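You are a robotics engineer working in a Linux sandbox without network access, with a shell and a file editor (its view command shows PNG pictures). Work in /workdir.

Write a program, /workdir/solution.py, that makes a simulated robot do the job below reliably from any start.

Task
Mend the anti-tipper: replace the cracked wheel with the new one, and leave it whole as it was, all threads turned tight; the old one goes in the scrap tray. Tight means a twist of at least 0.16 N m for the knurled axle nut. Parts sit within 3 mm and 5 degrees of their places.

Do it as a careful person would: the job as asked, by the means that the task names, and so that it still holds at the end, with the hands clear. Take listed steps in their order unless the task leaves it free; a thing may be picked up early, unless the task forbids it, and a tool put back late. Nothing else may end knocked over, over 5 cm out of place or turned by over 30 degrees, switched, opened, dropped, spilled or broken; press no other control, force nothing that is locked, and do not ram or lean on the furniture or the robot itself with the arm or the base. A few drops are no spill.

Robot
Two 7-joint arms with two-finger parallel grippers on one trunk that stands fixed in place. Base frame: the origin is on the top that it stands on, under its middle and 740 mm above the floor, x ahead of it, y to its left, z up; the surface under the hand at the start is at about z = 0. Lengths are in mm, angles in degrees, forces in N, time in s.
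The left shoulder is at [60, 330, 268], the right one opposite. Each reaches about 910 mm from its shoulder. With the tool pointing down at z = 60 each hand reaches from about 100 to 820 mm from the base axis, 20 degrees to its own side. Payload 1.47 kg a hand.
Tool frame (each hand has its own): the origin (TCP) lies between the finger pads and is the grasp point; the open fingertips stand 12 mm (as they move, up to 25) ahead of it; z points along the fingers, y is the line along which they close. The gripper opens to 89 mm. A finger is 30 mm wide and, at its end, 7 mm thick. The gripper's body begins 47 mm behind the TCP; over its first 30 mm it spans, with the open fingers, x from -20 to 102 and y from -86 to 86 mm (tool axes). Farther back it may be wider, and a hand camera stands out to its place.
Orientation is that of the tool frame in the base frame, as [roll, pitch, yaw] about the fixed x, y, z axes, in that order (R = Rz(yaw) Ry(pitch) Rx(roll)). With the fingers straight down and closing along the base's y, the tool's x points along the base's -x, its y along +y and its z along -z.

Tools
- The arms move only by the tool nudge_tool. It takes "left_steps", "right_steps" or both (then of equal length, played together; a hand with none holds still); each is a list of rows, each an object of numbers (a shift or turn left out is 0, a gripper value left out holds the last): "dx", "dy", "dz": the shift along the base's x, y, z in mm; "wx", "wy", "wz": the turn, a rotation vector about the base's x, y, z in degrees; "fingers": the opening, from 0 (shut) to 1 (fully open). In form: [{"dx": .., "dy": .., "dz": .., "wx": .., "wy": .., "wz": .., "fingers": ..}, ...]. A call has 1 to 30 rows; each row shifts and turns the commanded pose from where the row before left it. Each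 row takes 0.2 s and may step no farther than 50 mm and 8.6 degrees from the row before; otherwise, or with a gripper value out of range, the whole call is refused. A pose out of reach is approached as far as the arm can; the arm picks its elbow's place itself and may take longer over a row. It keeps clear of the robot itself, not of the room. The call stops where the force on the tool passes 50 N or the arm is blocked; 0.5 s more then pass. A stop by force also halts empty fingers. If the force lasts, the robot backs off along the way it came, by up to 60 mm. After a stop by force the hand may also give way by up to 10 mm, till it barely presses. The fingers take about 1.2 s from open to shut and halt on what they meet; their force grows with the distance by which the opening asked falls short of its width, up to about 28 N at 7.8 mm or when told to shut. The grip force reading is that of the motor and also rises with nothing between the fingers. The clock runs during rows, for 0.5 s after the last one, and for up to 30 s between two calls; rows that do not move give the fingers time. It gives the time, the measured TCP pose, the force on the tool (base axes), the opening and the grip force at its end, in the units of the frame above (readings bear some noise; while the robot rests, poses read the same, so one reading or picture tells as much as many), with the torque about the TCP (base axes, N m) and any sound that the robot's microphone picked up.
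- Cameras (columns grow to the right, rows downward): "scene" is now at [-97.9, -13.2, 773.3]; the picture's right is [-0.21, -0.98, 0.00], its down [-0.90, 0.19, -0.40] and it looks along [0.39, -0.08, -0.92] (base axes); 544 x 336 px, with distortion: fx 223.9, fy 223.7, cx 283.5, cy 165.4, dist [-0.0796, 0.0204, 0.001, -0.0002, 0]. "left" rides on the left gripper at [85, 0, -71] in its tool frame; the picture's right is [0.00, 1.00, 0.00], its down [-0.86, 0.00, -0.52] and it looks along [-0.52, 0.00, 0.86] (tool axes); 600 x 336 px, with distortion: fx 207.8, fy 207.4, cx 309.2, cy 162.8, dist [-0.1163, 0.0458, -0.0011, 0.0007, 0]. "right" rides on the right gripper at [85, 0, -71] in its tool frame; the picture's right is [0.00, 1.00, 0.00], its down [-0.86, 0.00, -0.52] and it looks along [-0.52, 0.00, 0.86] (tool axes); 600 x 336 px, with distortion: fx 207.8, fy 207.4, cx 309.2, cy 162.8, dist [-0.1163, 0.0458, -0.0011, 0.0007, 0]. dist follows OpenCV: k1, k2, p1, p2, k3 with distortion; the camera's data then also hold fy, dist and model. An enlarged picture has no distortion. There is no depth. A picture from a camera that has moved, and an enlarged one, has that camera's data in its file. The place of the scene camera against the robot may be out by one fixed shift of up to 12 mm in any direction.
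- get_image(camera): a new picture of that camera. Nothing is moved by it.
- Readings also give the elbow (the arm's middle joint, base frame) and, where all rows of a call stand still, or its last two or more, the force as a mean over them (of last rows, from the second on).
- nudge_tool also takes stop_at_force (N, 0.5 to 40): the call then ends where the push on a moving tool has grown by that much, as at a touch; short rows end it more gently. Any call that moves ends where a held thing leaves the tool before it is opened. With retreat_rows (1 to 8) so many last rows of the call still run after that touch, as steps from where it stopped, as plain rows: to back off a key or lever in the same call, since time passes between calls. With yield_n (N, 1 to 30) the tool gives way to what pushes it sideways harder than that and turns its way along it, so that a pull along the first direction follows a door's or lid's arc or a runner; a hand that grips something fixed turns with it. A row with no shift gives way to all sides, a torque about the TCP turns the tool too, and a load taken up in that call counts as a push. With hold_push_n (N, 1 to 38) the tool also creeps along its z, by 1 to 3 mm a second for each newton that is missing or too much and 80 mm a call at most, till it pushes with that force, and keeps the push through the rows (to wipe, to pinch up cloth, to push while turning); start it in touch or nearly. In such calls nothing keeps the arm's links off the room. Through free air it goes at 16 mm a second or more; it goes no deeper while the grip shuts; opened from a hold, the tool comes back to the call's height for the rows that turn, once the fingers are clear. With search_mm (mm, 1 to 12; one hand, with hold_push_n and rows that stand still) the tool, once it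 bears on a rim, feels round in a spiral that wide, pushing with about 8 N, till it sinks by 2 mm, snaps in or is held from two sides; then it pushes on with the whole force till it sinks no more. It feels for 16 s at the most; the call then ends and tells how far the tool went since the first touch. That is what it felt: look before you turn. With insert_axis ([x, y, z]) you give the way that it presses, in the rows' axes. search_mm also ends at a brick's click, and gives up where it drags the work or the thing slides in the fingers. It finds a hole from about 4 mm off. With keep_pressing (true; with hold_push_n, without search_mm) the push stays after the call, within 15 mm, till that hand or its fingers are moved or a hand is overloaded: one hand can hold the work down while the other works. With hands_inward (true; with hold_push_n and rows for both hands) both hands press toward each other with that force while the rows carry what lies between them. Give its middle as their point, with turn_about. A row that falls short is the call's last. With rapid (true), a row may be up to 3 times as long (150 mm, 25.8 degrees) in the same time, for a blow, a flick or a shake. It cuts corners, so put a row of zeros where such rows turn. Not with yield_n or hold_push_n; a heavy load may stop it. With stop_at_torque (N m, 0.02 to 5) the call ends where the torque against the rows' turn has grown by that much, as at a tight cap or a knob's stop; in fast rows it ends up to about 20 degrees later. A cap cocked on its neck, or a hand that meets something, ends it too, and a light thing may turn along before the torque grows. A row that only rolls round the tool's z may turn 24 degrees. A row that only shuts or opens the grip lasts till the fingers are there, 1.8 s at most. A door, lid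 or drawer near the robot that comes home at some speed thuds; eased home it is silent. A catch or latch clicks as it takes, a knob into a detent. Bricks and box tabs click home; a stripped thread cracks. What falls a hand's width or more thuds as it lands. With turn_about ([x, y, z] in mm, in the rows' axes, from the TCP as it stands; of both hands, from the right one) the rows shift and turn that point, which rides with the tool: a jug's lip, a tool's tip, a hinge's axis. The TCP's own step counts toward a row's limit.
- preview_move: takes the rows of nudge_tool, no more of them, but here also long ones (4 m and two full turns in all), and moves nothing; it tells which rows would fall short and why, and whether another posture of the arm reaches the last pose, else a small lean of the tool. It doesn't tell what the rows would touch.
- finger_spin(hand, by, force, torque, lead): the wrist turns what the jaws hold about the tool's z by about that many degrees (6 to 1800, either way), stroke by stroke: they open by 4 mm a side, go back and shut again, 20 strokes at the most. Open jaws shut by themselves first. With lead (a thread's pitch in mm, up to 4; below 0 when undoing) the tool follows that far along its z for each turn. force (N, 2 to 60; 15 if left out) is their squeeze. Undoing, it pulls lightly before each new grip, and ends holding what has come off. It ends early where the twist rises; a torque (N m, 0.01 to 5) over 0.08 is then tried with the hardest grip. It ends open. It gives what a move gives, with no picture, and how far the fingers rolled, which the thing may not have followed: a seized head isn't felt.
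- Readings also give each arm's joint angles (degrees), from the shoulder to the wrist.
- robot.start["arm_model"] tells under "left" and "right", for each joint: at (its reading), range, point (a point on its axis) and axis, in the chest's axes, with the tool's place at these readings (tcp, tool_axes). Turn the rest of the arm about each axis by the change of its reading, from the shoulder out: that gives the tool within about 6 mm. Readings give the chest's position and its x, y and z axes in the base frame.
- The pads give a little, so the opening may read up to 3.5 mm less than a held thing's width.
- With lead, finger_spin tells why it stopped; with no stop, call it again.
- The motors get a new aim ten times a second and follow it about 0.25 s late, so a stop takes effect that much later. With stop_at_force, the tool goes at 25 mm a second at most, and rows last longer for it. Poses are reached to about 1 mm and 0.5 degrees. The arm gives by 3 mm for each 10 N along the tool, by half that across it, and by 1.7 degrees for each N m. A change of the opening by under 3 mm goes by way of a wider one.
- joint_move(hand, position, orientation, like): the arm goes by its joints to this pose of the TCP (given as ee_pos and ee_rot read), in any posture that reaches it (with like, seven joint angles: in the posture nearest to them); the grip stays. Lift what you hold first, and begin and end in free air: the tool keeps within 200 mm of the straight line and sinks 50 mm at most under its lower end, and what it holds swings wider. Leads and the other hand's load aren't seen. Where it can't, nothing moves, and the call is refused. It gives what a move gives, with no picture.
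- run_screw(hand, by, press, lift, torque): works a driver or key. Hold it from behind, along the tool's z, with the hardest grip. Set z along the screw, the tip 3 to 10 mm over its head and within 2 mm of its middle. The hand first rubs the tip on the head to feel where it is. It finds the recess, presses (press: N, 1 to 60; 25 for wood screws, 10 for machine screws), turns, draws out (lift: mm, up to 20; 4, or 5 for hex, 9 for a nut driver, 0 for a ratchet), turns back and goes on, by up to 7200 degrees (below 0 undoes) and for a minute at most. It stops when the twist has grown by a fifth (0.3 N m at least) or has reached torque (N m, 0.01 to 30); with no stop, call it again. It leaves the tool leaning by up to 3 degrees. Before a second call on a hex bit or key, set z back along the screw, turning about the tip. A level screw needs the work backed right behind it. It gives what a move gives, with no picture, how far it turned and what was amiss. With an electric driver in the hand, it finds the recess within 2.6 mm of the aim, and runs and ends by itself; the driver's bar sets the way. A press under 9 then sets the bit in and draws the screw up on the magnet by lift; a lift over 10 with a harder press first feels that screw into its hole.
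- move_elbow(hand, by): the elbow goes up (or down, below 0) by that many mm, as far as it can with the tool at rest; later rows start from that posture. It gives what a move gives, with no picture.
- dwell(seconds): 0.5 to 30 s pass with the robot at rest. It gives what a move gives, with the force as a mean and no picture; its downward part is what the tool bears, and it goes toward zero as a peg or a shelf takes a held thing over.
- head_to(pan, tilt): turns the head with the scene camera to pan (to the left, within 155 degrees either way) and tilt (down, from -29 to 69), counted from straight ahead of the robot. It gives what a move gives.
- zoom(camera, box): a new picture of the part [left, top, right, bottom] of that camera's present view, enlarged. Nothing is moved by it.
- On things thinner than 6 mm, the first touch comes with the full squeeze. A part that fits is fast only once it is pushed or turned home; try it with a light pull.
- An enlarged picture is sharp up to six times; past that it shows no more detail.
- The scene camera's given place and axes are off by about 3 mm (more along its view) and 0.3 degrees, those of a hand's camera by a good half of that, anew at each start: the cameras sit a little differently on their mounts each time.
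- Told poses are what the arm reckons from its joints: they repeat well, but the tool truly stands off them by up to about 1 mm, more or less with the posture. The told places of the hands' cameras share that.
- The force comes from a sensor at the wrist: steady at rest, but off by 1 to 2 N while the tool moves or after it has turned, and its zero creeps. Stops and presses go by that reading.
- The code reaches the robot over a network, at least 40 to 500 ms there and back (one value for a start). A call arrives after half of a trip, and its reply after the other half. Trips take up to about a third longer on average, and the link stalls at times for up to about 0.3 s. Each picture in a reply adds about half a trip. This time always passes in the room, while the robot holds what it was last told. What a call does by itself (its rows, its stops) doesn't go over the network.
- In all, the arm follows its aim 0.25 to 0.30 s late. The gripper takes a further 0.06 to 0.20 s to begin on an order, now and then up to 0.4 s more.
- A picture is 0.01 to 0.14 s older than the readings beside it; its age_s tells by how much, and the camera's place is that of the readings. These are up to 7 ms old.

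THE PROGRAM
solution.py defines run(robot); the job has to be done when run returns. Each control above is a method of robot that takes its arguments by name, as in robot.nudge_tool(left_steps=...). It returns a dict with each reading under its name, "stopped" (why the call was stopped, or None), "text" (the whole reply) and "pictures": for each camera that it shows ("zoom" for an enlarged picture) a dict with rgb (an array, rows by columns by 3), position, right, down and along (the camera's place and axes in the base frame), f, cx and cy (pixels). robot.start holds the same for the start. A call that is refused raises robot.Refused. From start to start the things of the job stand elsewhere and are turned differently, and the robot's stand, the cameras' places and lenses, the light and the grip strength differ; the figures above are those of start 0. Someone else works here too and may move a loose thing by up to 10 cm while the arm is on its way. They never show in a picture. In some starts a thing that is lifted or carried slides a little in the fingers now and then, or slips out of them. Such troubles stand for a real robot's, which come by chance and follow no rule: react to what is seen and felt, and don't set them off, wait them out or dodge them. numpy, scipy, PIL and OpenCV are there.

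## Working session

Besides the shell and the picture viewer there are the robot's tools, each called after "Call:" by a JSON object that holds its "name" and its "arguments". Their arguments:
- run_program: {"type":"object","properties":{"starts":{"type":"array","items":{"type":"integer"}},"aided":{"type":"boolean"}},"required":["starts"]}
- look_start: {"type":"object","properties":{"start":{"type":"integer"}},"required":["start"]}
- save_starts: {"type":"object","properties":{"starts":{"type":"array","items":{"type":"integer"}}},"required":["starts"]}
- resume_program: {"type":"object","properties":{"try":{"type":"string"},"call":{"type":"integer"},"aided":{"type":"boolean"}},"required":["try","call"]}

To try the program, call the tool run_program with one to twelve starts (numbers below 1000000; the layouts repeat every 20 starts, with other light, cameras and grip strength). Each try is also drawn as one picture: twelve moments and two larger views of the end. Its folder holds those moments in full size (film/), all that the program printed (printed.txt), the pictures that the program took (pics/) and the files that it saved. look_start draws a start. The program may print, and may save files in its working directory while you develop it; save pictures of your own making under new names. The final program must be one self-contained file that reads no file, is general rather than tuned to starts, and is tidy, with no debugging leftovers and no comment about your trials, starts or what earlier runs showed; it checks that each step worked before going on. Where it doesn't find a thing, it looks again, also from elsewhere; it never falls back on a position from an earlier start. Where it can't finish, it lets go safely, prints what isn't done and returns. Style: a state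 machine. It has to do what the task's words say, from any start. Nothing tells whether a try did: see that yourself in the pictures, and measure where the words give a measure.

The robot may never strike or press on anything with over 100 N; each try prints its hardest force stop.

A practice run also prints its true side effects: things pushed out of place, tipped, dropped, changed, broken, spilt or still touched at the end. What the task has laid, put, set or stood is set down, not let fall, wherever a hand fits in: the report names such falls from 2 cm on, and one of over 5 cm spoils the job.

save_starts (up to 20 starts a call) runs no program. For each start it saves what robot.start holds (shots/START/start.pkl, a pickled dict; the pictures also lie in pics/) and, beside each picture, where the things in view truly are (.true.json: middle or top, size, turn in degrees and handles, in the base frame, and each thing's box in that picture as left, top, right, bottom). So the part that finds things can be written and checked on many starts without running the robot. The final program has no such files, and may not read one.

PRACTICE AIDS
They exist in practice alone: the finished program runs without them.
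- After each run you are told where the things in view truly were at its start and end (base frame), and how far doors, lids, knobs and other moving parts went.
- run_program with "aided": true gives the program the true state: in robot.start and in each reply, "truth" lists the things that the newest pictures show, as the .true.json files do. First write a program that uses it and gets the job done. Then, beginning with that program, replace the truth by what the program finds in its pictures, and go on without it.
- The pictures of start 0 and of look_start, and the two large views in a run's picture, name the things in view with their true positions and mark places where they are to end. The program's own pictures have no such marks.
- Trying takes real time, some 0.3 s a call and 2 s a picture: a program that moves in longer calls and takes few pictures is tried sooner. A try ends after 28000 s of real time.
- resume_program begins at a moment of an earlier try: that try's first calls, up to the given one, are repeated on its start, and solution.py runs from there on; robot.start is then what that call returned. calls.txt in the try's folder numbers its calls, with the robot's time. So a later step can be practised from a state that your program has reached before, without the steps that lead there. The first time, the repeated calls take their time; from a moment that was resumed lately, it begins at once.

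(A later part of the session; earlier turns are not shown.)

View /workdir/pics/v.png

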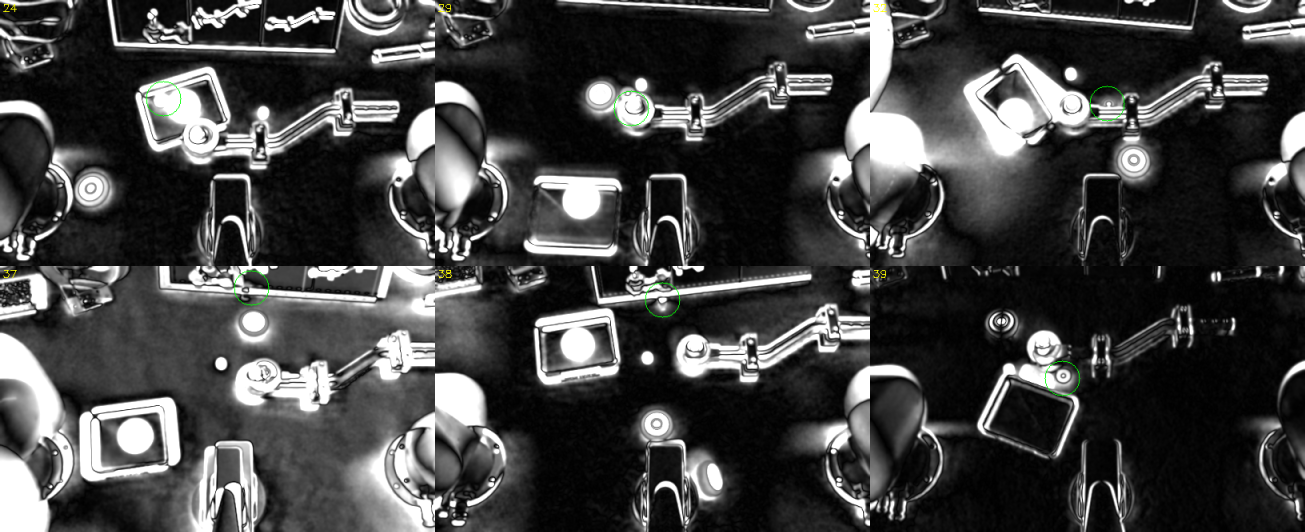

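```bash
cd /workdir; wc -l src/*; cat dev/mk.sh; cat src/a_parts.py
```

```text
   86 src/a_parts.py
  339 src/b_vision.py
  289 src/c_arm.py
  496 src/d_job.py
   82 src/z_dev.py
 1292 total
cd /workdir; cat src/a_parts.py src/b_vision.py src/c_arm.py src/d_job.py > final.py
if [ "$1" = final ]; then cp final.py solution.py; else cat final.py src/z_dev.py $1 > solution.py; fi
python3 -c "import ast;ast.parse(open('/workdir/solution.py').read())"; wc -l final.py
"""Replace the cracked wheel of the anti-tipper with the new one.

A state machine takes off the cap, the knurled nut and the cracked wheel, lays the wheel in the
scrap tray, and puts on the new wheel, the nut and the cap. Things are found roughly with the
scene camera and then closely with a hand's camera. Each state checks its own result, and is
tried again from a fresh look when something was moved, missed or dropped.

Lengths are in mm and angles in degrees. A pose is [x, y, z, roll, lean, heading]: with the three
angles at zero the fingers point down and the hand's camera is on the +x side of them; heading
turns the hand about the vertical, and lean tips the wrist toward the camera's side.
"""
from contextlib import contextmanager, suppress
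from dataclasses import dataclass
from enum import Enum
from functools import cache

import cv2
import numpy as np
from scipy.spatial.transform import Rotation

UP = np.array([0.0, 0.0, 1.0])


class Setback(Exception):
    """A step did not work out."""


# ---------------------------------------------------------------------------- the parts

@dataclass(frozen=True)
class Part:
    """A round part; its heights are counted from its middle, along its axis."""
    name: str
    outline: tuple      # (radius, height) corners of its profile
    rims: tuple         # (radius, height) of the circles that show on its faces
    rings: tuple        # (inner radius, outer radius, kind of colour) as it shows from above
    face: float         # height at which these rings lie
    seat: float         # height of its middle above the table when it is on the axle
    depth: float        # how far ahead of the TCP its middle is held
    push: float         # force that sets it on the axle, N
    tilts: tuple        # tilts at which it may come to rest

    @property
    def radius(self):
        return max(radius for radius, _ in self.outline)

    @property
    def half(self):
        return max(height for _, height in self.outline + self.rims)

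    @property
    def opening(self):
        return 2 * self.radius + 15

    def stand(self, tilt):
        """How high its middle is over its lowest point at this tilt."""
        cos, sin = np.cos(np.radians(tilt)), abs(np.sin(np.radians(tilt)))
        return max(radius * sin - height * cos for radius, height in self.outline + self.rims)


def both_faces(circles):
    return tuple((radius, side * height) for radius, height in circles for side in (1, -1))


TYRE = both_faces(((28.8, 2.5), (28.4, 5.5), (27.4, 7.8), (25.4, 9.7), (22.5, 10.5), (19.3, 10.6)))
HUB = both_faces(((19.3, 10.6), (9.7, 11.2)))
OLD_WHEEL = Part('cracked wheel', TYRE, HUB, ((20, 26, 'brown'), (14, 17, 'dark'), (31, 35, 'not brown')),
                 face=11.0, seat=55.0, depth=14.0, push=6.0, tilts=(0, 30, 60, 90))
NEW_WHEEL = Part('new wheel', TYRE, HUB, ((20, 25, 'pale'), (11, 17, 'dark'), (31, 35, 'not pale')),
                 face=11.0, seat=55.0, depth=14.0, push=6.0, tilts=(0, 30, 60, 90))
NUT = Part('axle nut', ((9.3, -7.0), (13.5, -2.9), (13.5, 7.0)),
           ((13.5, 7.0), (4.15, 6.8), (13.5, -2.9), (9.3, -7.0), (4.15, -6.6)),
           ((5, 12, 'grey'), (16, 20, 'table')),
           face=7.0, seat=74.0, depth=20.0, push=6.0, tilts=(0, 90, 180))
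CAP = Part('axle cap', ((8.9, -7.2), (8.9, 3.6), (7.1, 7.2)), ((7.1, 7.2), (8.9, -7.2), (4.0, -5.4)),
           ((0, 8, 'red'), (15, 20, 'not red')),
           face=0.0, seat=88.8, depth=20.0, push=14.0, tilts=(0, 90, 180))

STUD_TOP = 91.0
THREAD_LENGTH = 7.5             # how far above its seat the nut leaves the thread
PITCH = 1.25
TIGHT = 0.16                    # N m
TRAY_HALF = np.array([70.0, 55.0])
TRAY_FLOOR, TRAY_WALL, TRAY_RIM = 4.0, 4.0, 30.0
```

```bash
cd /workdir; cat src/b_vision.py
```

```text
# ---------------------------------------------------------------------------- seeing

def ramp(value, low, high):
    return np.clip((value - low) / (high - low), 0, 1)


def turn_2d(angle):
    cos, sin = np.cos(np.radians(angle)), np.sin(np.radians(angle))
    return np.array([[cos, -sin], [sin, cos]])


def angle_between(a, b):
    return np.degrees(np.arccos(np.clip(np.dot(a, b), -1, 1)))


def square_grid(centre, half, cell):
    """The xy places of the cells of a square, indexed by x and then by y."""
    steps = np.arange(-round(half / cell), round(half / cell) + 1) * cell
    return np.stack(np.meshgrid(steps + centre[0], steps + centre[1], indexing='ij'), -1)


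def at_height(xy, z):
    xy = np.asarray(xy, float)[..., :2]
    return np.concatenate([xy, np.full(xy.shape[:-1] + (1,), float(z))], -1)


def colour_planes(picture):
    """Brightness, red against green and blue against green, as logarithms."""
    logs = np.log(picture['rgb'].astype(np.float32) + 6)
    return np.dstack([logs.mean(2), logs[..., 0] - logs[..., 1], logs[..., 2] - logs[..., 1]])


def table_colour(picture):
    """The colour planes' values on the green table, or None if too little of it shows."""
    planes = cv2.blur(colour_planes(picture), (5, 5)).reshape(-1, 3)
    green = (planes[:, 1] + planes[:, 2] < -0.2) & (np.abs(planes[:, 1] - planes[:, 2]) < 0.4)
    return np.median(planes[green], 0) if green.mean() > 0.03 else None


class View:
    """A picture with its camera. Its colours are counted from those of the table."""

    def __init__(self, picture, table, shift):
        self.position = np.asarray(picture['position'], float) + shift
        self.axes = np.array([picture['right'], picture['down'], picture['along']], float)
        self.focal = np.array([picture['f'], picture.get('fy', picture['f'])])
        self.middle = np.array([picture['cx'], picture['cy']])
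        self.distortion = picture.get('dist', np.zeros(5))
        self.size = np.array(picture['rgb'].shape[1::-1])
        self.planes = cv2.GaussianBlur(colour_planes(picture), (0, 0), 0.8) - table

    def project(self, points):
        local = (np.asarray(points, float) - self.position) @ self.axes.T
        x, y = np.moveaxis(local[..., :2] / np.maximum(local[..., 2:], 1.0), -1, 0)
        k1, k2, p1, p2 = self.distortion[:4]
        square = x * x + y * y
        stretch = 1 + k1 * square + k2 * square ** 2
        bent = [x * stretch + 2 * p1 * x * y + p2 * (square + 2 * x * x),
                y * stretch + 2 * p2 * x * y + p1 * (square + 2 * y * y)]
        return np.stack(bent, -1) * self.focal + self.middle

    def pixels_per_mm(self, point):
        return self.focal[0] / max((point - self.position) @ self.axes[2], 1.0)

    def shows(self, pixels):
        return np.all((pixels >= 1) & (pixels <= self.size - 2), -1)

    def sample(self, pixels):
        pixels = np.clip(pixels, -1, self.size).astype(np.float32)
        return cv2.remap(self.planes, pixels, None, cv2.INTER_LINEAR, borderMode=cv2.BORDER_REPLICATE)

    def kinds(self, grid, z):
        """How much each cell of a level grid at height z looks like each kind of colour, 0 to 1."""
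        pixels = self.project(at_height(grid, z))
        shown = self.shows(pixels).astype(np.float32)
        cell = grid[1, 0, 0] - grid[0, 0, 0]
        planes = self.sample(pixels)
        light = planes[..., 0] - cv2.GaussianBlur(planes[..., 0], (0, 0), 10 / cell)
        red, blue = np.moveaxis(cv2.GaussianBlur(planes[..., 1:], (0, 0), 1 / cell), -1, 0)
        kinds = {'table': 1 - ramp(np.hypot(red, blue), 0.08, 0.14), 'red': ramp(red, 0.55, 0.85),
                 'dark': ramp(-light, 0.0, 0.2)}
        kinds['brown'] = ramp(red - blue, 0.2, 0.32) * (1 - kinds['red'])
        kinds['grey'] = ramp(red, 0.05, 0.12) * ramp(blue, -0.02, 0.05) * (1 - kinds['red'])
        kinds['pale'] = kinds['grey'] * (1 - kinds['brown']) * ramp(light, 0.0, 0.15)
        kinds.update({'not ' + name: 1 - share for name, share in kinds.items()})
        return {name: (share * shown).astype(np.float32) for name, share in kinds.items()}


def spot(view, part, centre, half, height):
    """Places within `half` of `centre` where the part's colours show, best first."""
    grid = square_grid(centre, half + 36, 1.0)
    kinds = view.kinds(grid, height + part.face)
    radius = np.linalg.norm(square_grid((0, 0), 36, 1.0), axis=-1)
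    score = 1.0
    for inner, outer, kind in part.rings:
        ring = ((radius >= inner) & (radius <= outer)).astype(np.float32)
        score = score * cv2.filter2D(kinds[kind], -1, ring / ring.sum())
    peaks = (score > 0.15) & (score >= cv2.dilate(score, np.ones((25, 25))))
    peaks &= np.abs(grid - np.asarray(centre)[:2]).max(-1) <= half
    order = np.argsort(-score[peaks])
    return [(score[peaks][i], at_height(grid[peaks][i], height)) for i in order[:5]]


@dataclass
class Tray:
    centre: np.ndarray
    yaw: float

    def corners(self, margin):
        signs = np.array([[1, 1], [1, -1], [-1, -1], [-1, 1]])
        return self.centre + (signs * (TRAY_HALF + margin)) @ turn_2d(self.yaw).T

    def beyond(self, points):
        """How far points lie outside the tray's rim; below 0 inside it."""
        return (np.abs((points[..., :2] - self.centre) @ turn_2d(self.yaw)) - TRAY_HALF).max(-1)


def spot_tray(view, centre, half):
    """The red tray within `half` of `centre`, or None."""
    grid = square_grid(centre, half + 100, 2.0)
    low, high = view.kinds(grid, TRAY_FLOOR), view.kinds(grid, TRAY_RIM)
    red = np.minimum(low['red'], high['red'])
    evidence = red - np.maximum(low['table'], high['table'])
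    best, tray = 0.35, None
    for yaw in range(0, 180, 3):
        beyond = Tray(np.zeros(2), yaw).beyond(square_grid((0, 0), 100, 2.0))
        inside, around = (beyond <= 0).astype(np.float32), ((beyond > 0) & (beyond < 10)).astype(np.float32)
        score = (cv2.filter2D(evidence, -1, inside, borderType=cv2.BORDER_CONSTANT)
                 - cv2.filter2D(red, -1, around, borderType=cv2.BORDER_CONSTANT)) / inside.sum()
        if score.max() > best:
            best, tray = score.max(), Tray(grid[np.unravel_index(score.argmax(), score.shape)], yaw)
    return tray


@dataclass
class Place:
    """Where a part is: its middle and its axis; and how much of its edges a picture showed there."""
    centre: np.ndarray
    axis: np.ndarray
    match: float = 0.0      # the share of the edges that showed
    support: float = 0.0    # the length of those that showed, less that of those that did not

    @property
    def tilt(self):
        return angle_between(self.axis, UP)

    @property
    def bearing(self):
        """The direction toward which it tilts."""
        return np.degrees(np.arctan2(self.axis[1], self.axis[0]))

    def circles(self, circles, count=72):
        """Points on circles round the axis, by circle and then by angle."""
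        across = np.linalg.svd(self.axis[None])[2][1:]
        angles = np.linspace(0, 2 * np.pi, count, endpoint=False)
        spokes = np.column_stack([np.cos(angles), np.sin(angles)]) @ across
        return np.array([self.centre + radius * spokes + height * self.axis for radius, height in circles])


def silhouette(view, part, place):
    """The points of a part that make its outline in the view."""
    points = place.circles(part.outline).reshape(-1, 3)
    return points[cv2.convexHull(view.project(points).astype(np.float32), returnPoints=False).ravel()]


def edge_along(view, loop):
    """Points a millimetre apart along a closed loop, each with the loop's normal in the view."""
    loop = np.vstack([loop, loop[:1]])
    way = np.r_[0, np.cumsum(np.linalg.norm(np.diff(loop, axis=0), axis=1))]
    loop = np.column_stack([np.interp(np.arange(0, way[-1], 1.0), way, column) for column in loop.T])
    along = view.project(np.roll(loop, -1, 0)) - view.project(np.roll(loop, 1, 0))
    along /= np.linalg.norm(along, axis=1, keepdims=True) + 1e-9
    return np.hstack([loop, along[:, ::-1] * [1, -1]])


def depth_within(view, hull, points):
    """How far within an outline the points show, in mm; below 0 outside it."""
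    polygon = view.project(hull).astype(np.float32)
    depths = [cv2.pointPolygonTest(polygon, tuple(pixel), True) for pixel in view.project(points)]
    return np.array(depths) / view.pixels_per_mm(hull[0])


def visible_edges(view, stack, place):
    """Points on the edges that a stack of parts shows, and their normals in the view."""
    edges = np.empty((0, 5))
    for part in stack:
        own = Place(place.centre + (part.seat - stack[0].seat) * place.axis, place.axis)
        hull = silhouette(view, part, own)
        edges = np.vstack([edges[depth_within(view, hull, edges[:, :3]) < -0.3], edge_along(view, hull)])
        sight = (view.position - own.centre) / np.linalg.norm(view.position - own.centre)
        for rim in own.circles([rim for rim in part.rims if np.sign(rim[1]) * (sight @ own.axis) > 0.2]):
            rim = edge_along(view, rim)
            edges = np.vstack([edges, rim[depth_within(view, hull, rim[:, :3]) > 0.7]])
    edges = edges[view.shows(view.project(edges[:, :3]))]
    return edges[:, :3], edges[:, 3:]


def contrast_at(view, pixels, normals, width):
    """The contrast across edge points (first index), each taken together with its neighbours."""
    across = normals[:, None] * width
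    return np.linalg.norm(cv2.blur(view.sample(pixels + across) - view.sample(pixels - across), (1, 5)), axis=-1)


def best_shift(view, points, normals, reach):
    """The shift across the view, in mm, that lays the most points on edges."""
    scale = view.pixels_per_mm(points.mean(0))
    shifts = square_grid((0, 0), reach, 0.6).reshape(-1, 2)
    contrast = contrast_at(view, view.project(points)[:, None] + shifts * scale, normals, max(1.0, 0.5 * scale))
    return shifts[np.minimum(contrast, 0.3).mean(0).argmax()]


def nearest_edges(view, points, normals, reach):
    """For each point, the way along its normal to the plainest edge within reach, and how that edge stands out."""
    offsets = np.linspace(-max(reach, 1.6), max(reach, 1.6), 61)
    scale = view.pixels_per_mm(points.mean(0))
    line = view.project(points)[:, None] + normals[:, None] * offsets[:, None] * scale
    contrast = contrast_at(view, line, normals, max(1.0, 0.3 * scale))
    best = np.argmax(contrast * (1 - 0.7 * (offsets / reach) ** 2) * (np.abs(offsets) <= reach), 1)
    return offsets[best], contrast[np.arange(len(best)), best] - np.percentile(contrast, 30, axis=1)


def fit(view, stack, guess, slack, frame=np.eye(3)):
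    """Move a stack of parts (lowest first) from a guess till its edges lie on those in the view.

    `slack` tells how sure the guess is: mm along, and degrees about, the three axes of `frame`.
    """
    slack = np.r_[slack[:3], np.radians(slack[3:])]
    change, place = np.zeros(6), guess
    for reach in (None, 3, 2.5, 2, 1.5, 1, 1, 0.7, 0.7):
        points, normals = visible_edges(view, stack, place)
        if len(points) < 20:
            return Place(guess.centre, guess.axis)
        if reach:
            offsets, contrast = nearest_edges(view, points, normals, reach)
        else:
            offsets, contrast, reach = normals @ best_shift(view, points, normals, 10), 1.0, 3
        pixels, scale = view.project(points), view.pixels_per_mm(points.mean(0))
        slope = np.column_stack([((view.project(points + unit) - pixels) * normals).sum(1) for unit in np.eye(3)])
        slope = np.hstack([slope @ frame, np.cross(points - place.centre, slope) @ frame]) / scale
        step = np.zeros(6)
        for spread in (reach, reach / 2, reach / 3, reach / 4):
            weight = ramp(contrast, 0.03, 0.25) / (1 + ((offsets - slope @ step) / spread) ** 2) ** 2 / reach ** 2
            step = np.linalg.solve(slope.T @ (weight[:, None] * slope) + np.diag(slack ** -2.0),
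                                   slope.T @ (weight * offsets) - change / slack ** 2)
        change += step
        place = Place(guess.centre + frame @ change[:3], Rotation.from_rotvec(frame @ change[3:]).apply(guess.axis))
    offsets, contrast = nearest_edges(view, *visible_edges(view, stack, place), 1.6)
    shown = (np.abs(offsets) < 0.5) & (contrast > 0.045)
    place.match, place.support = shown.mean(), shown.sum() - (~shown).sum()
    return place


def fit_resting(view, part, point, floor, slack):
    """The best fit of a part that rests on a floor, in any of its poses, where the view shows `point`."""
    ray = (point - view.position) / (point - view.position)[2]
    places = []
    for tilt in part.tilts:
        centre = view.position + ray * (floor + part.stand(tilt) - view.position[2])
        for bearing in range(0, 360, 20) if 0 < tilt < 180 else [0]:
            axis = Rotation.from_euler('yz', [tilt, bearing], degrees=True).apply(UP)
            places.append(fit(view, [part], Place(centre, axis), slack))
    best = max(places, key=lambda place: place.support)
    if min(best.tilt, 180 - best.tilt) < 6:
        best.axis = np.sign(best.axis[2]) * UP
    if best.tilt > 90 and 180 not in part.tilts:
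        best.axis = -best.axis
    return best


class Room:
    """How much room there is round the things on the table.

    Known things count with their own shapes. Whatever else hides the table from the scene camera
    counts as CLUTTER_TOP high, and as taller where it hides both a point and the table under it.
    """
    CLUTTER_TOP = 75.0
    LEVELS = np.array([0, 15, 30, 45, 60, CLUTTER_TOP + 1, 100, 130, 170])
    CELL = 3.0

    def __init__(self, view, axle, tray, lying):
        self.axle, self.tray, self.lying = axle, tray, lying
        self.grid = square_grid((200, 0), 480, self.CELL)
        self.eye = view.position
        clutter = (view.kinds(self.grid, 0)['table'] < 0.5).astype(np.uint8)
        known = [Place(at_height(axle, 0), UP).circles([(20, 0), (34, 44), (34, 68), (14, 100)])]
        known += [place.circles([(part.radius + 7, side * part.half) for side in (1, -1)])
                  for part, place in lying.items()]
        known += [np.array([at_height(tray.corners(9), z) for z in (0, TRAY_RIM)])] if tray else []
        for points in known:
            cv2.fillConvexPoly(clutter, cv2.convexHull(self.shadow(points.reshape(-1, 3)).astype(np.int32)), 0)
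        clutter = cv2.morphologyEx(clutter, cv2.MORPH_OPEN, np.ones((3, 3), np.uint8))
        taken, self.distances = np.zeros_like(clutter), []
        for level in self.LEVELS[::-1]:
            hidden = cv2.remap(clutter, self.shadow(at_height(self.grid, level)), None, cv2.INTER_NEAREST)
            taken = taken | (hidden & clutter if level > self.CLUTTER_TOP else hidden)
            outside, inside = (cv2.distanceTransform(mask, cv2.DIST_L2, 3) for mask in (1 - taken, taken))
            self.distances.insert(0, (outside - inside) * self.CELL)
        self.distances = np.array(self.distances)

    def shadow(self, points):
        """The cell (column, row) of the table that each point hides from the scene camera."""
        on_table = self.eye + (points - self.eye) * self.eye[2] / (self.eye[2] - points[..., 2:])
        return ((on_table[..., :2] - self.grid[0, 0]) / self.CELL)[..., ::-1].astype(np.float32)

    def clearance(self, points, work):
        """Each point's distance from the nearest thing, leaving out the thing that is at `work`."""
        level = np.clip(np.searchsorted(self.LEVELS, points[..., 2], 'right') - 1, 0, None)
        cell = np.clip(np.round((points[..., :2] - self.grid[0, 0]) / self.CELL), 0, len(self.grid) - 1).astype(int)
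        clear = self.distances[level, cell[..., 0], cell[..., 1]]
        drums = [(self.axle, 30, NUT.seat), (self.axle, 14, CAP.seat + CAP.half)]
        drums += [(place.centre, part.radius, place.centre[2] + part.half) for part, place in self.lying.items()]
        for centre, radius, top in drums:
            if np.linalg.norm(centre[:2] - work[:2]) > 22:
                aside = np.linalg.norm(points[..., :2] - centre[:2], axis=-1) - radius
                clear = np.minimum(clear, np.maximum(aside, points[..., 2] - top))
        if self.tray:
            beyond = self.tray.beyond(points)
            aside = -beyond - TRAY_WALL if self.floor(work) else beyond
            clear = np.minimum(clear, np.maximum(aside, points[..., 2] - TRAY_RIM))
        return clear

    def floor(self, point):
        return TRAY_FLOOR if self.tray and self.tray.beyond(point) < 0 else 0.0

    def free_spots(self):
        """Some bare places before the robot, apart from each other, with a cost for being cramped or far off."""
        points = at_height(self.grid[::3, ::3].reshape(-1, 2), 0)
        points = points[(points[:, 0] > 100) & (np.abs(points[:, 1]) < 260)]
        costs = (np.clip(55 - self.clearance(points, self.eye), 0, None) / 4
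                 + np.linalg.norm(points[:, :2] - self.axle, axis=1) / 50 + np.clip(240 - points[:, 0], 0, None) / 12)
        spots = []
        for i in np.argsort(costs):
            if all(np.linalg.norm(points[i] - other) > 40 for _, other in spots):
                spots.append((costs[i], points[i]))
            if len(spots) == 8:
                break
        return spots
```

```bash
cd /workdir; cat src/c_arm.py
```

```text
# ---------------------------------------------------------------------------- moving

FULL_OPENING = 89.0
TRAVEL_Z = 140.0        # TCP height at which fingers and load clear the work
HIGH_Z = 230.0          # TCP height from which the hand goes straight home
WRIST_RANGE = 150.0     # the hand's heading stays this near to the arm's own direction
EASY_POSTURE = [0, 0, 0, 90, 0, 90, 0]
HEADINGS = range(-180, 180, 15)
LEANS = (0, 12, -12, 24, -24, 35, -35, -45, -55, -65)


def orientation(pose):
    return Rotation.from_euler('xyz', pose[..., 3:] + [180, 0, 0], degrees=True)


def to_base(pose, points):
    return pose[:3] + orientation(pose).apply(points)


def with_z(pose, z):
    return np.r_[pose[:2], z, pose[3:]]


def shifted(pose, shift):
    return np.r_[pose[:3] + shift, pose[3:]]


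def near_angle(angle, reference):
    return reference + (angle - reference + 180) % 360 - 180


def fingertip(opening):
    """How far the fingertips stand ahead of the TCP."""
    return np.interp(opening, [30, 45, 57, 70, 89], [25.2, 23.8, 21.8, 18.6, 12.5])


@cache
def hand_points(part):
    """Points on the underside of the gripper and wrist as they work on the part, in the tool frame."""
    gap, tip = part.opening / 2, fingertip(2 * part.radius)
    faces = [(-15, 15, part.radius, gap + 7, tip), (-15, 15, gap + 7, gap + 14, tip - 12),
             (-15, 15, gap + 14, gap + 32, tip - 65), (-15, 15, gap + 32, gap + 50, tip - 85),
             (-20, 102, 0, 52, -47), (-50, 110, 0, 52, -90), (-50, 50, 0, 50, -160), (-60, 60, 0, 60, -240)]
    return np.array([(x, side * y, z) for x0, x1, y0, y1, z in faces for side in (1, -1)
                     for x in np.linspace(x0, x1, 2 + int((x1 - x0) / 16))
                     for y in np.linspace(y0, y1, 2 + int((y1 - y0) / 16))])


def poses_between(start, goal, step, turn):
    count = max(np.linalg.norm(goal[:3] - start[:3]) / step, np.abs(goal[3:] - start[3:]).sum() / turn, 1)
    return np.linspace(start, goal, int(np.ceil(count)) + 1)


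def rows_between(start, goal, step, turn=8.2):
    way = poses_between(start, goal, step, turn)
    turned = orientation(way)
    steps = np.hstack([np.diff(way[:, :3], axis=0), (turned[1:] * turned[:-1].inv()).as_rotvec(degrees=True)])
    return [dict(zip(('dx', 'dy', 'dz', 'wx', 'wy', 'wz'), row)) for row in steps.tolist()]


@dataclass
class Hold:
    """How a part sits in the fingers: its middle in the tool frame, and the lean that stands it upright."""
    part: Part
    centre: np.ndarray
    lean: float

    @classmethod
    def square(cls, part):
        return cls(part, np.array([0, 0, part.depth]), 0.0)

    @classmethod
    def of(cls, part, place, pose):
        centre, axis = orientation(pose).inv().apply([place.centre - pose[:3], place.axis])
        return cls(part, centre * [1, 0, 1], round(np.degrees(np.arctan2(-axis[0], -axis[2]))))

    def overhang(self, lean):
        """How far the fingertips come below the part's middle at this lean."""
        cos, sin = np.cos(np.radians(lean)), np.sin(np.radians(lean))
        return (fingertip(2 * self.part.radius) - self.centre[2]) * cos + 15 * abs(sin) - self.centre[0] * sin

    def pose(self, centre, lean, heading):
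        """The pose that brings the part's middle to `centre`, or as near as keeps the fingertips off its floor."""
        pose = np.r_[centre, 0, lean, heading]
        lift = max(self.overhang(lean) + 2 - self.part.stand(lean - self.lean), 0)
        return shifted(pose, lift * UP - orientation(pose).apply(self.centre))

    def awkwardness(self, lean):
        """The cost of setting the part down at this lean: it should end upright, with the hand leaning little."""
        tilt = abs(near_angle(lean - self.lean, 0))
        return (lean / 20) ** 2 + tilt / 6 + max(tilt - 22, 0) / 3

    def settings(self, spots):
        """Poses, with their costs, that set the part down at one of the spots."""
        leans = {*LEANS, np.clip(self.lean, min(LEANS), max(LEANS))}
        return [(cost + self.awkwardness(lean), self.pose(spot + self.part.stand(lean - self.lean) * UP, lean, heading))
                for cost, spot in spots for lean in leans for heading in HEADINGS]


def grasps(part, place):
    """Poses, with their costs, that take a part across its diameter, so that it can be stood upright."""
    if 0 < place.tilt < 180:
        ways = [(place.bearing, place.tilt), (place.bearing + 180, -place.tilt)]
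    else:
        ways = [(heading, place.tilt) for heading in HEADINGS]
    options = []
    for heading, tilt in ways:
        for lean in LEANS:
            hold = Hold(part, np.array([np.clip(lean / 3, -10, 10), 0, part.depth]), lean - tilt)
            cost = 2 * bool(lean) + (lean / 20) ** 2 + min(hold.awkwardness(other) for other in LEANS)
            options.append((cost, hold.pose(place.centre, lean, heading)))
    return options


class Camera:
    """A camera, with the colour that the table has in it and the error of its told place."""

    def __init__(self, robot, name):
        self.robot, self.name = robot, name
        self.table = np.array([4.7, -0.16, -0.2], np.float32)
        self.error = np.zeros(3)        # in the axes of what carries the camera
        self.carrier = np.eye(3)

    def wide(self):
        picture = self.robot.get_image(camera=self.name)['pictures'][self.name]
        table = table_colour(picture)
        self.table = self.table if table is None else table
        return View(picture, self.table, -self.carrier @ self.error)

    def close_up(self, wide, centre, reach):
        """An enlarged view of all that lies within `reach` (x, y, z) of `centre` in the wide view."""
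        corners = centre + (np.indices((2, 2, 2)).reshape(3, -1).T * 2 - 1) * reach
        pixels = np.clip(wide.project(corners), 0, wide.size)
        low, high = pixels.min(0), pixels.max(0)
        half = wide.size / 2 * np.clip(((high - low) / wide.size).max(), 1 / 6, 1)
        middle = np.clip((low + high) / 2, half, wide.size - half)
        reply = self.robot.zoom(camera=self.name, box=[int(edge) for edge in (*(middle - half), *(middle + half))])
        return View(reply['pictures']['zoom'], self.table, -self.carrier @ self.error)


class Arm:
    def __init__(self, robot, name):
        self.robot, self.name = robot, name
        model = robot.start['arm_model'][name]
        self.shoulder = np.array(model['point'][0][:2])
        self.side = np.sign(self.shoulder[1])
        self.wrist_sense = -np.sign(np.dot(model['axis'][6], model['tool_axes'][2]))
        self.home = np.array([300.0, self.side * 360, 350, 0, 0, 0])
        self.camera = Camera(robot, name)
        self.reply = robot.start
        self.aim = self.pose        # the commanded pose
        self.load = None            # the hold on the part in the fingers
        self.axle = None            # where this arm finds the axle
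        self.failed = []            # poses that have not worked out

    def read(self, key):
        return np.asarray(self.reply[f'{self.name}_{key}'], float)

    def bearing(self, point):
        return np.degrees(np.arctan2(point[1] - self.shoulder[1], point[0] - self.shoulder[0]))

    @property
    def pose(self):
        position, (roll, lean, heading) = self.read('ee_pos'), self.read('ee_rot')
        wound = self.bearing(position) + self.wrist_sense * self.read('joint angles')[6]
        return np.r_[position, near_angle(roll, 180) - 180, lean, near_angle(heading, wound)]

    @property
    def is_home(self):
        return np.abs(self.aim - self.home).max() < 1

    def choose(self, costs, poses):
        """The cost and the pose that suit this arm best, with the heading wound to suit its wrist."""
        bearings = self.bearing(poses.T)
        poses = np.column_stack([poses[:, :5], near_angle(poses[:, 5], bearings)])
        folded = np.clip(300 - np.linalg.norm(poses[:, :2] - self.shoulder, axis=1), 0, None)
        costs = (costs + (folded / 35) ** 2 + np.abs(poses[:, 5] - self.aim[5]) / 100
                 + 1.5 * (poses[:, 1] * self.side < 0) + 3 * self.is_home
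                 + 50 * sum((np.abs(poses - other) < [15, 15, 15, 5, 8, 25]).all(1) for other in self.failed))
        costs[np.abs(poses[:, 5] - bearings) > WRIST_RANGE] = np.inf
        return costs.min(), poses[costs.argmin()]

    @contextmanager
    def trying(self, pose):
        """Remember the pose as one to shun if what is done with it does not work out."""
        try:
            yield
        except Setback:
            self.failed.append(pose)
            raise

    def look(self, centre=None, reach=None):
        """The hand camera's wide view, or its close-up of a place."""
        self.camera.carrier = orientation(self.pose).as_matrix()
        wide = self.camera.wide()
        return wide if centre is None else self.camera.close_up(wide, centre, reach)

    def nudge(self, rows, **options):
        """Play rows; tells whether they ran without a stop."""
        self.reply = self.robot.nudge_tool(**{f'{self.name}_steps': rows}, **options)
        if self.reply['stopped']:
            self.aim = self.pose
        if self.load and self.read('opening') < self.load.part.radius:
            part, self.load = self.load.part, None
            raise Setback(f'the {part.name} has left the fingers')
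        return not self.reply['stopped']

    def move(self, goal, step=None, **options):
        """Go straight toward a pose; tells whether that ran without a stop."""
        rows = rows_between(self.aim, goal, step or (20 if self.load else 45))
        free = all(self.nudge(rows[i:i + 30], **options) for i in range(0, len(rows), 30))
        self.aim = goal if free and self.is_at(goal, 5) else self.pose
        return free

    def is_at(self, goal, tolerance):
        miss = self.pose - goal
        return np.abs(miss[:3]).max() < tolerance and np.abs(near_angle(miss[3:], 0)).max() < 0.6 * tolerance

    def go(self, *way, **options):
        """Go through the poses and arrive at the last."""
        for goal in way:
            if np.abs(goal - self.aim).max() > 0.2:
                if not (self.move(goal, **options) and self.is_at(goal, 5 if goal is way[-1] else 25)):
                    raise Setback(f'the {self.name} hand was held up')

    def ease_to(self, goal):
        with self.trying(goal):
            self.go(goal, step=5, stop_at_force=6)

    def rise(self):
        """Go up to travel height, or as near to it as the arm can."""
        if self.aim[2] < TRAVEL_Z - 1 and not self.move(with_z(self.aim, TRAVEL_Z), step=5, stop_at_force=20):
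            raise Setback(f'the {self.name} hand is caught')

    def lift_clear(self):
        """Rise; a hand that is caught lets go and draws back along its fingers first."""
        try:
            self.rise()
        except Setback:
            self.open(self.read('opening') + 15 * bool(self.load))
            self.move(np.r_[to_base(self.aim, [0, 0, -25]), self.aim[3:]], step=5, stop_at_force=20)
            self.rise()

    def open(self, opening):
        self.load = None
        self.nudge([{'fingers': min(opening / FULL_OPENING, 1.0)}])

    def grip(self, hold):
        self.nudge([{'fingers': 0.0}])
        if abs(self.read('opening') + 1 - 2 * hold.part.radius) > 3.5:
            self.open(hold.part.opening)
            self.failed.append(self.aim)
            raise Setback(f'the fingers missed the {hold.part.name}')
        self.load = hold

    def spin(self, by, **options):
        self.load = None
        self.reply = self.robot.finger_spin(hand=self.name, by=by, lead=float(np.sign(by) * PITCH), **options)
        self.aim = self.pose
        return self.reply['text']

    def twist(self):
        """The torque on the hand about the vertical, N m."""
        return float(self.read('wrist_torque')[2])

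    def reaches(self, way):
        rows = [row for a, b in zip([self.aim, *way], way) for row in rows_between(a, b, 600, 120)]
        return 'every row is in reach' in self.robot.preview_move(**{f'{self.name}_steps': rows})['text']

    def ways_over(self, goal):
        """Ways to travel height over a pose: the direct one, and one that turns the hand in front of the trunk."""
        over = with_z(goal, max(goal[2], TRAVEL_Z))
        start = with_z(self.aim, max(self.aim[2], min(over[2], HIGH_Z)))
        end = with_z(goal, max(over[2], min(start[2], HIGH_Z)))
        front = [230, np.clip(goal[1], -120, 120), TRAVEL_Z + 20, 0, 0]
        return [start, end, over], [np.r_[front, start[5]], np.r_[front, end[5]], over]

    def go_home(self):
        """Park the hand out of the way, and undo any twist that the arm has got into."""
        if not self.is_home:
            self.rise()
            ways = self.ways_over(self.home)
            self.go(*next((way for way in ways if self.reaches(way)), ways[-1]))
            if np.abs(self.read('joint angles')[[0, 2, 4]]).max() > 60:
                with suppress(self.robot.Refused):
                    self.reply = self.robot.joint_move(hand=self.name, position=self.home[:3].tolist(),
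                                                       orientation=[180, 0, 0], like=EASY_POSTURE)
```

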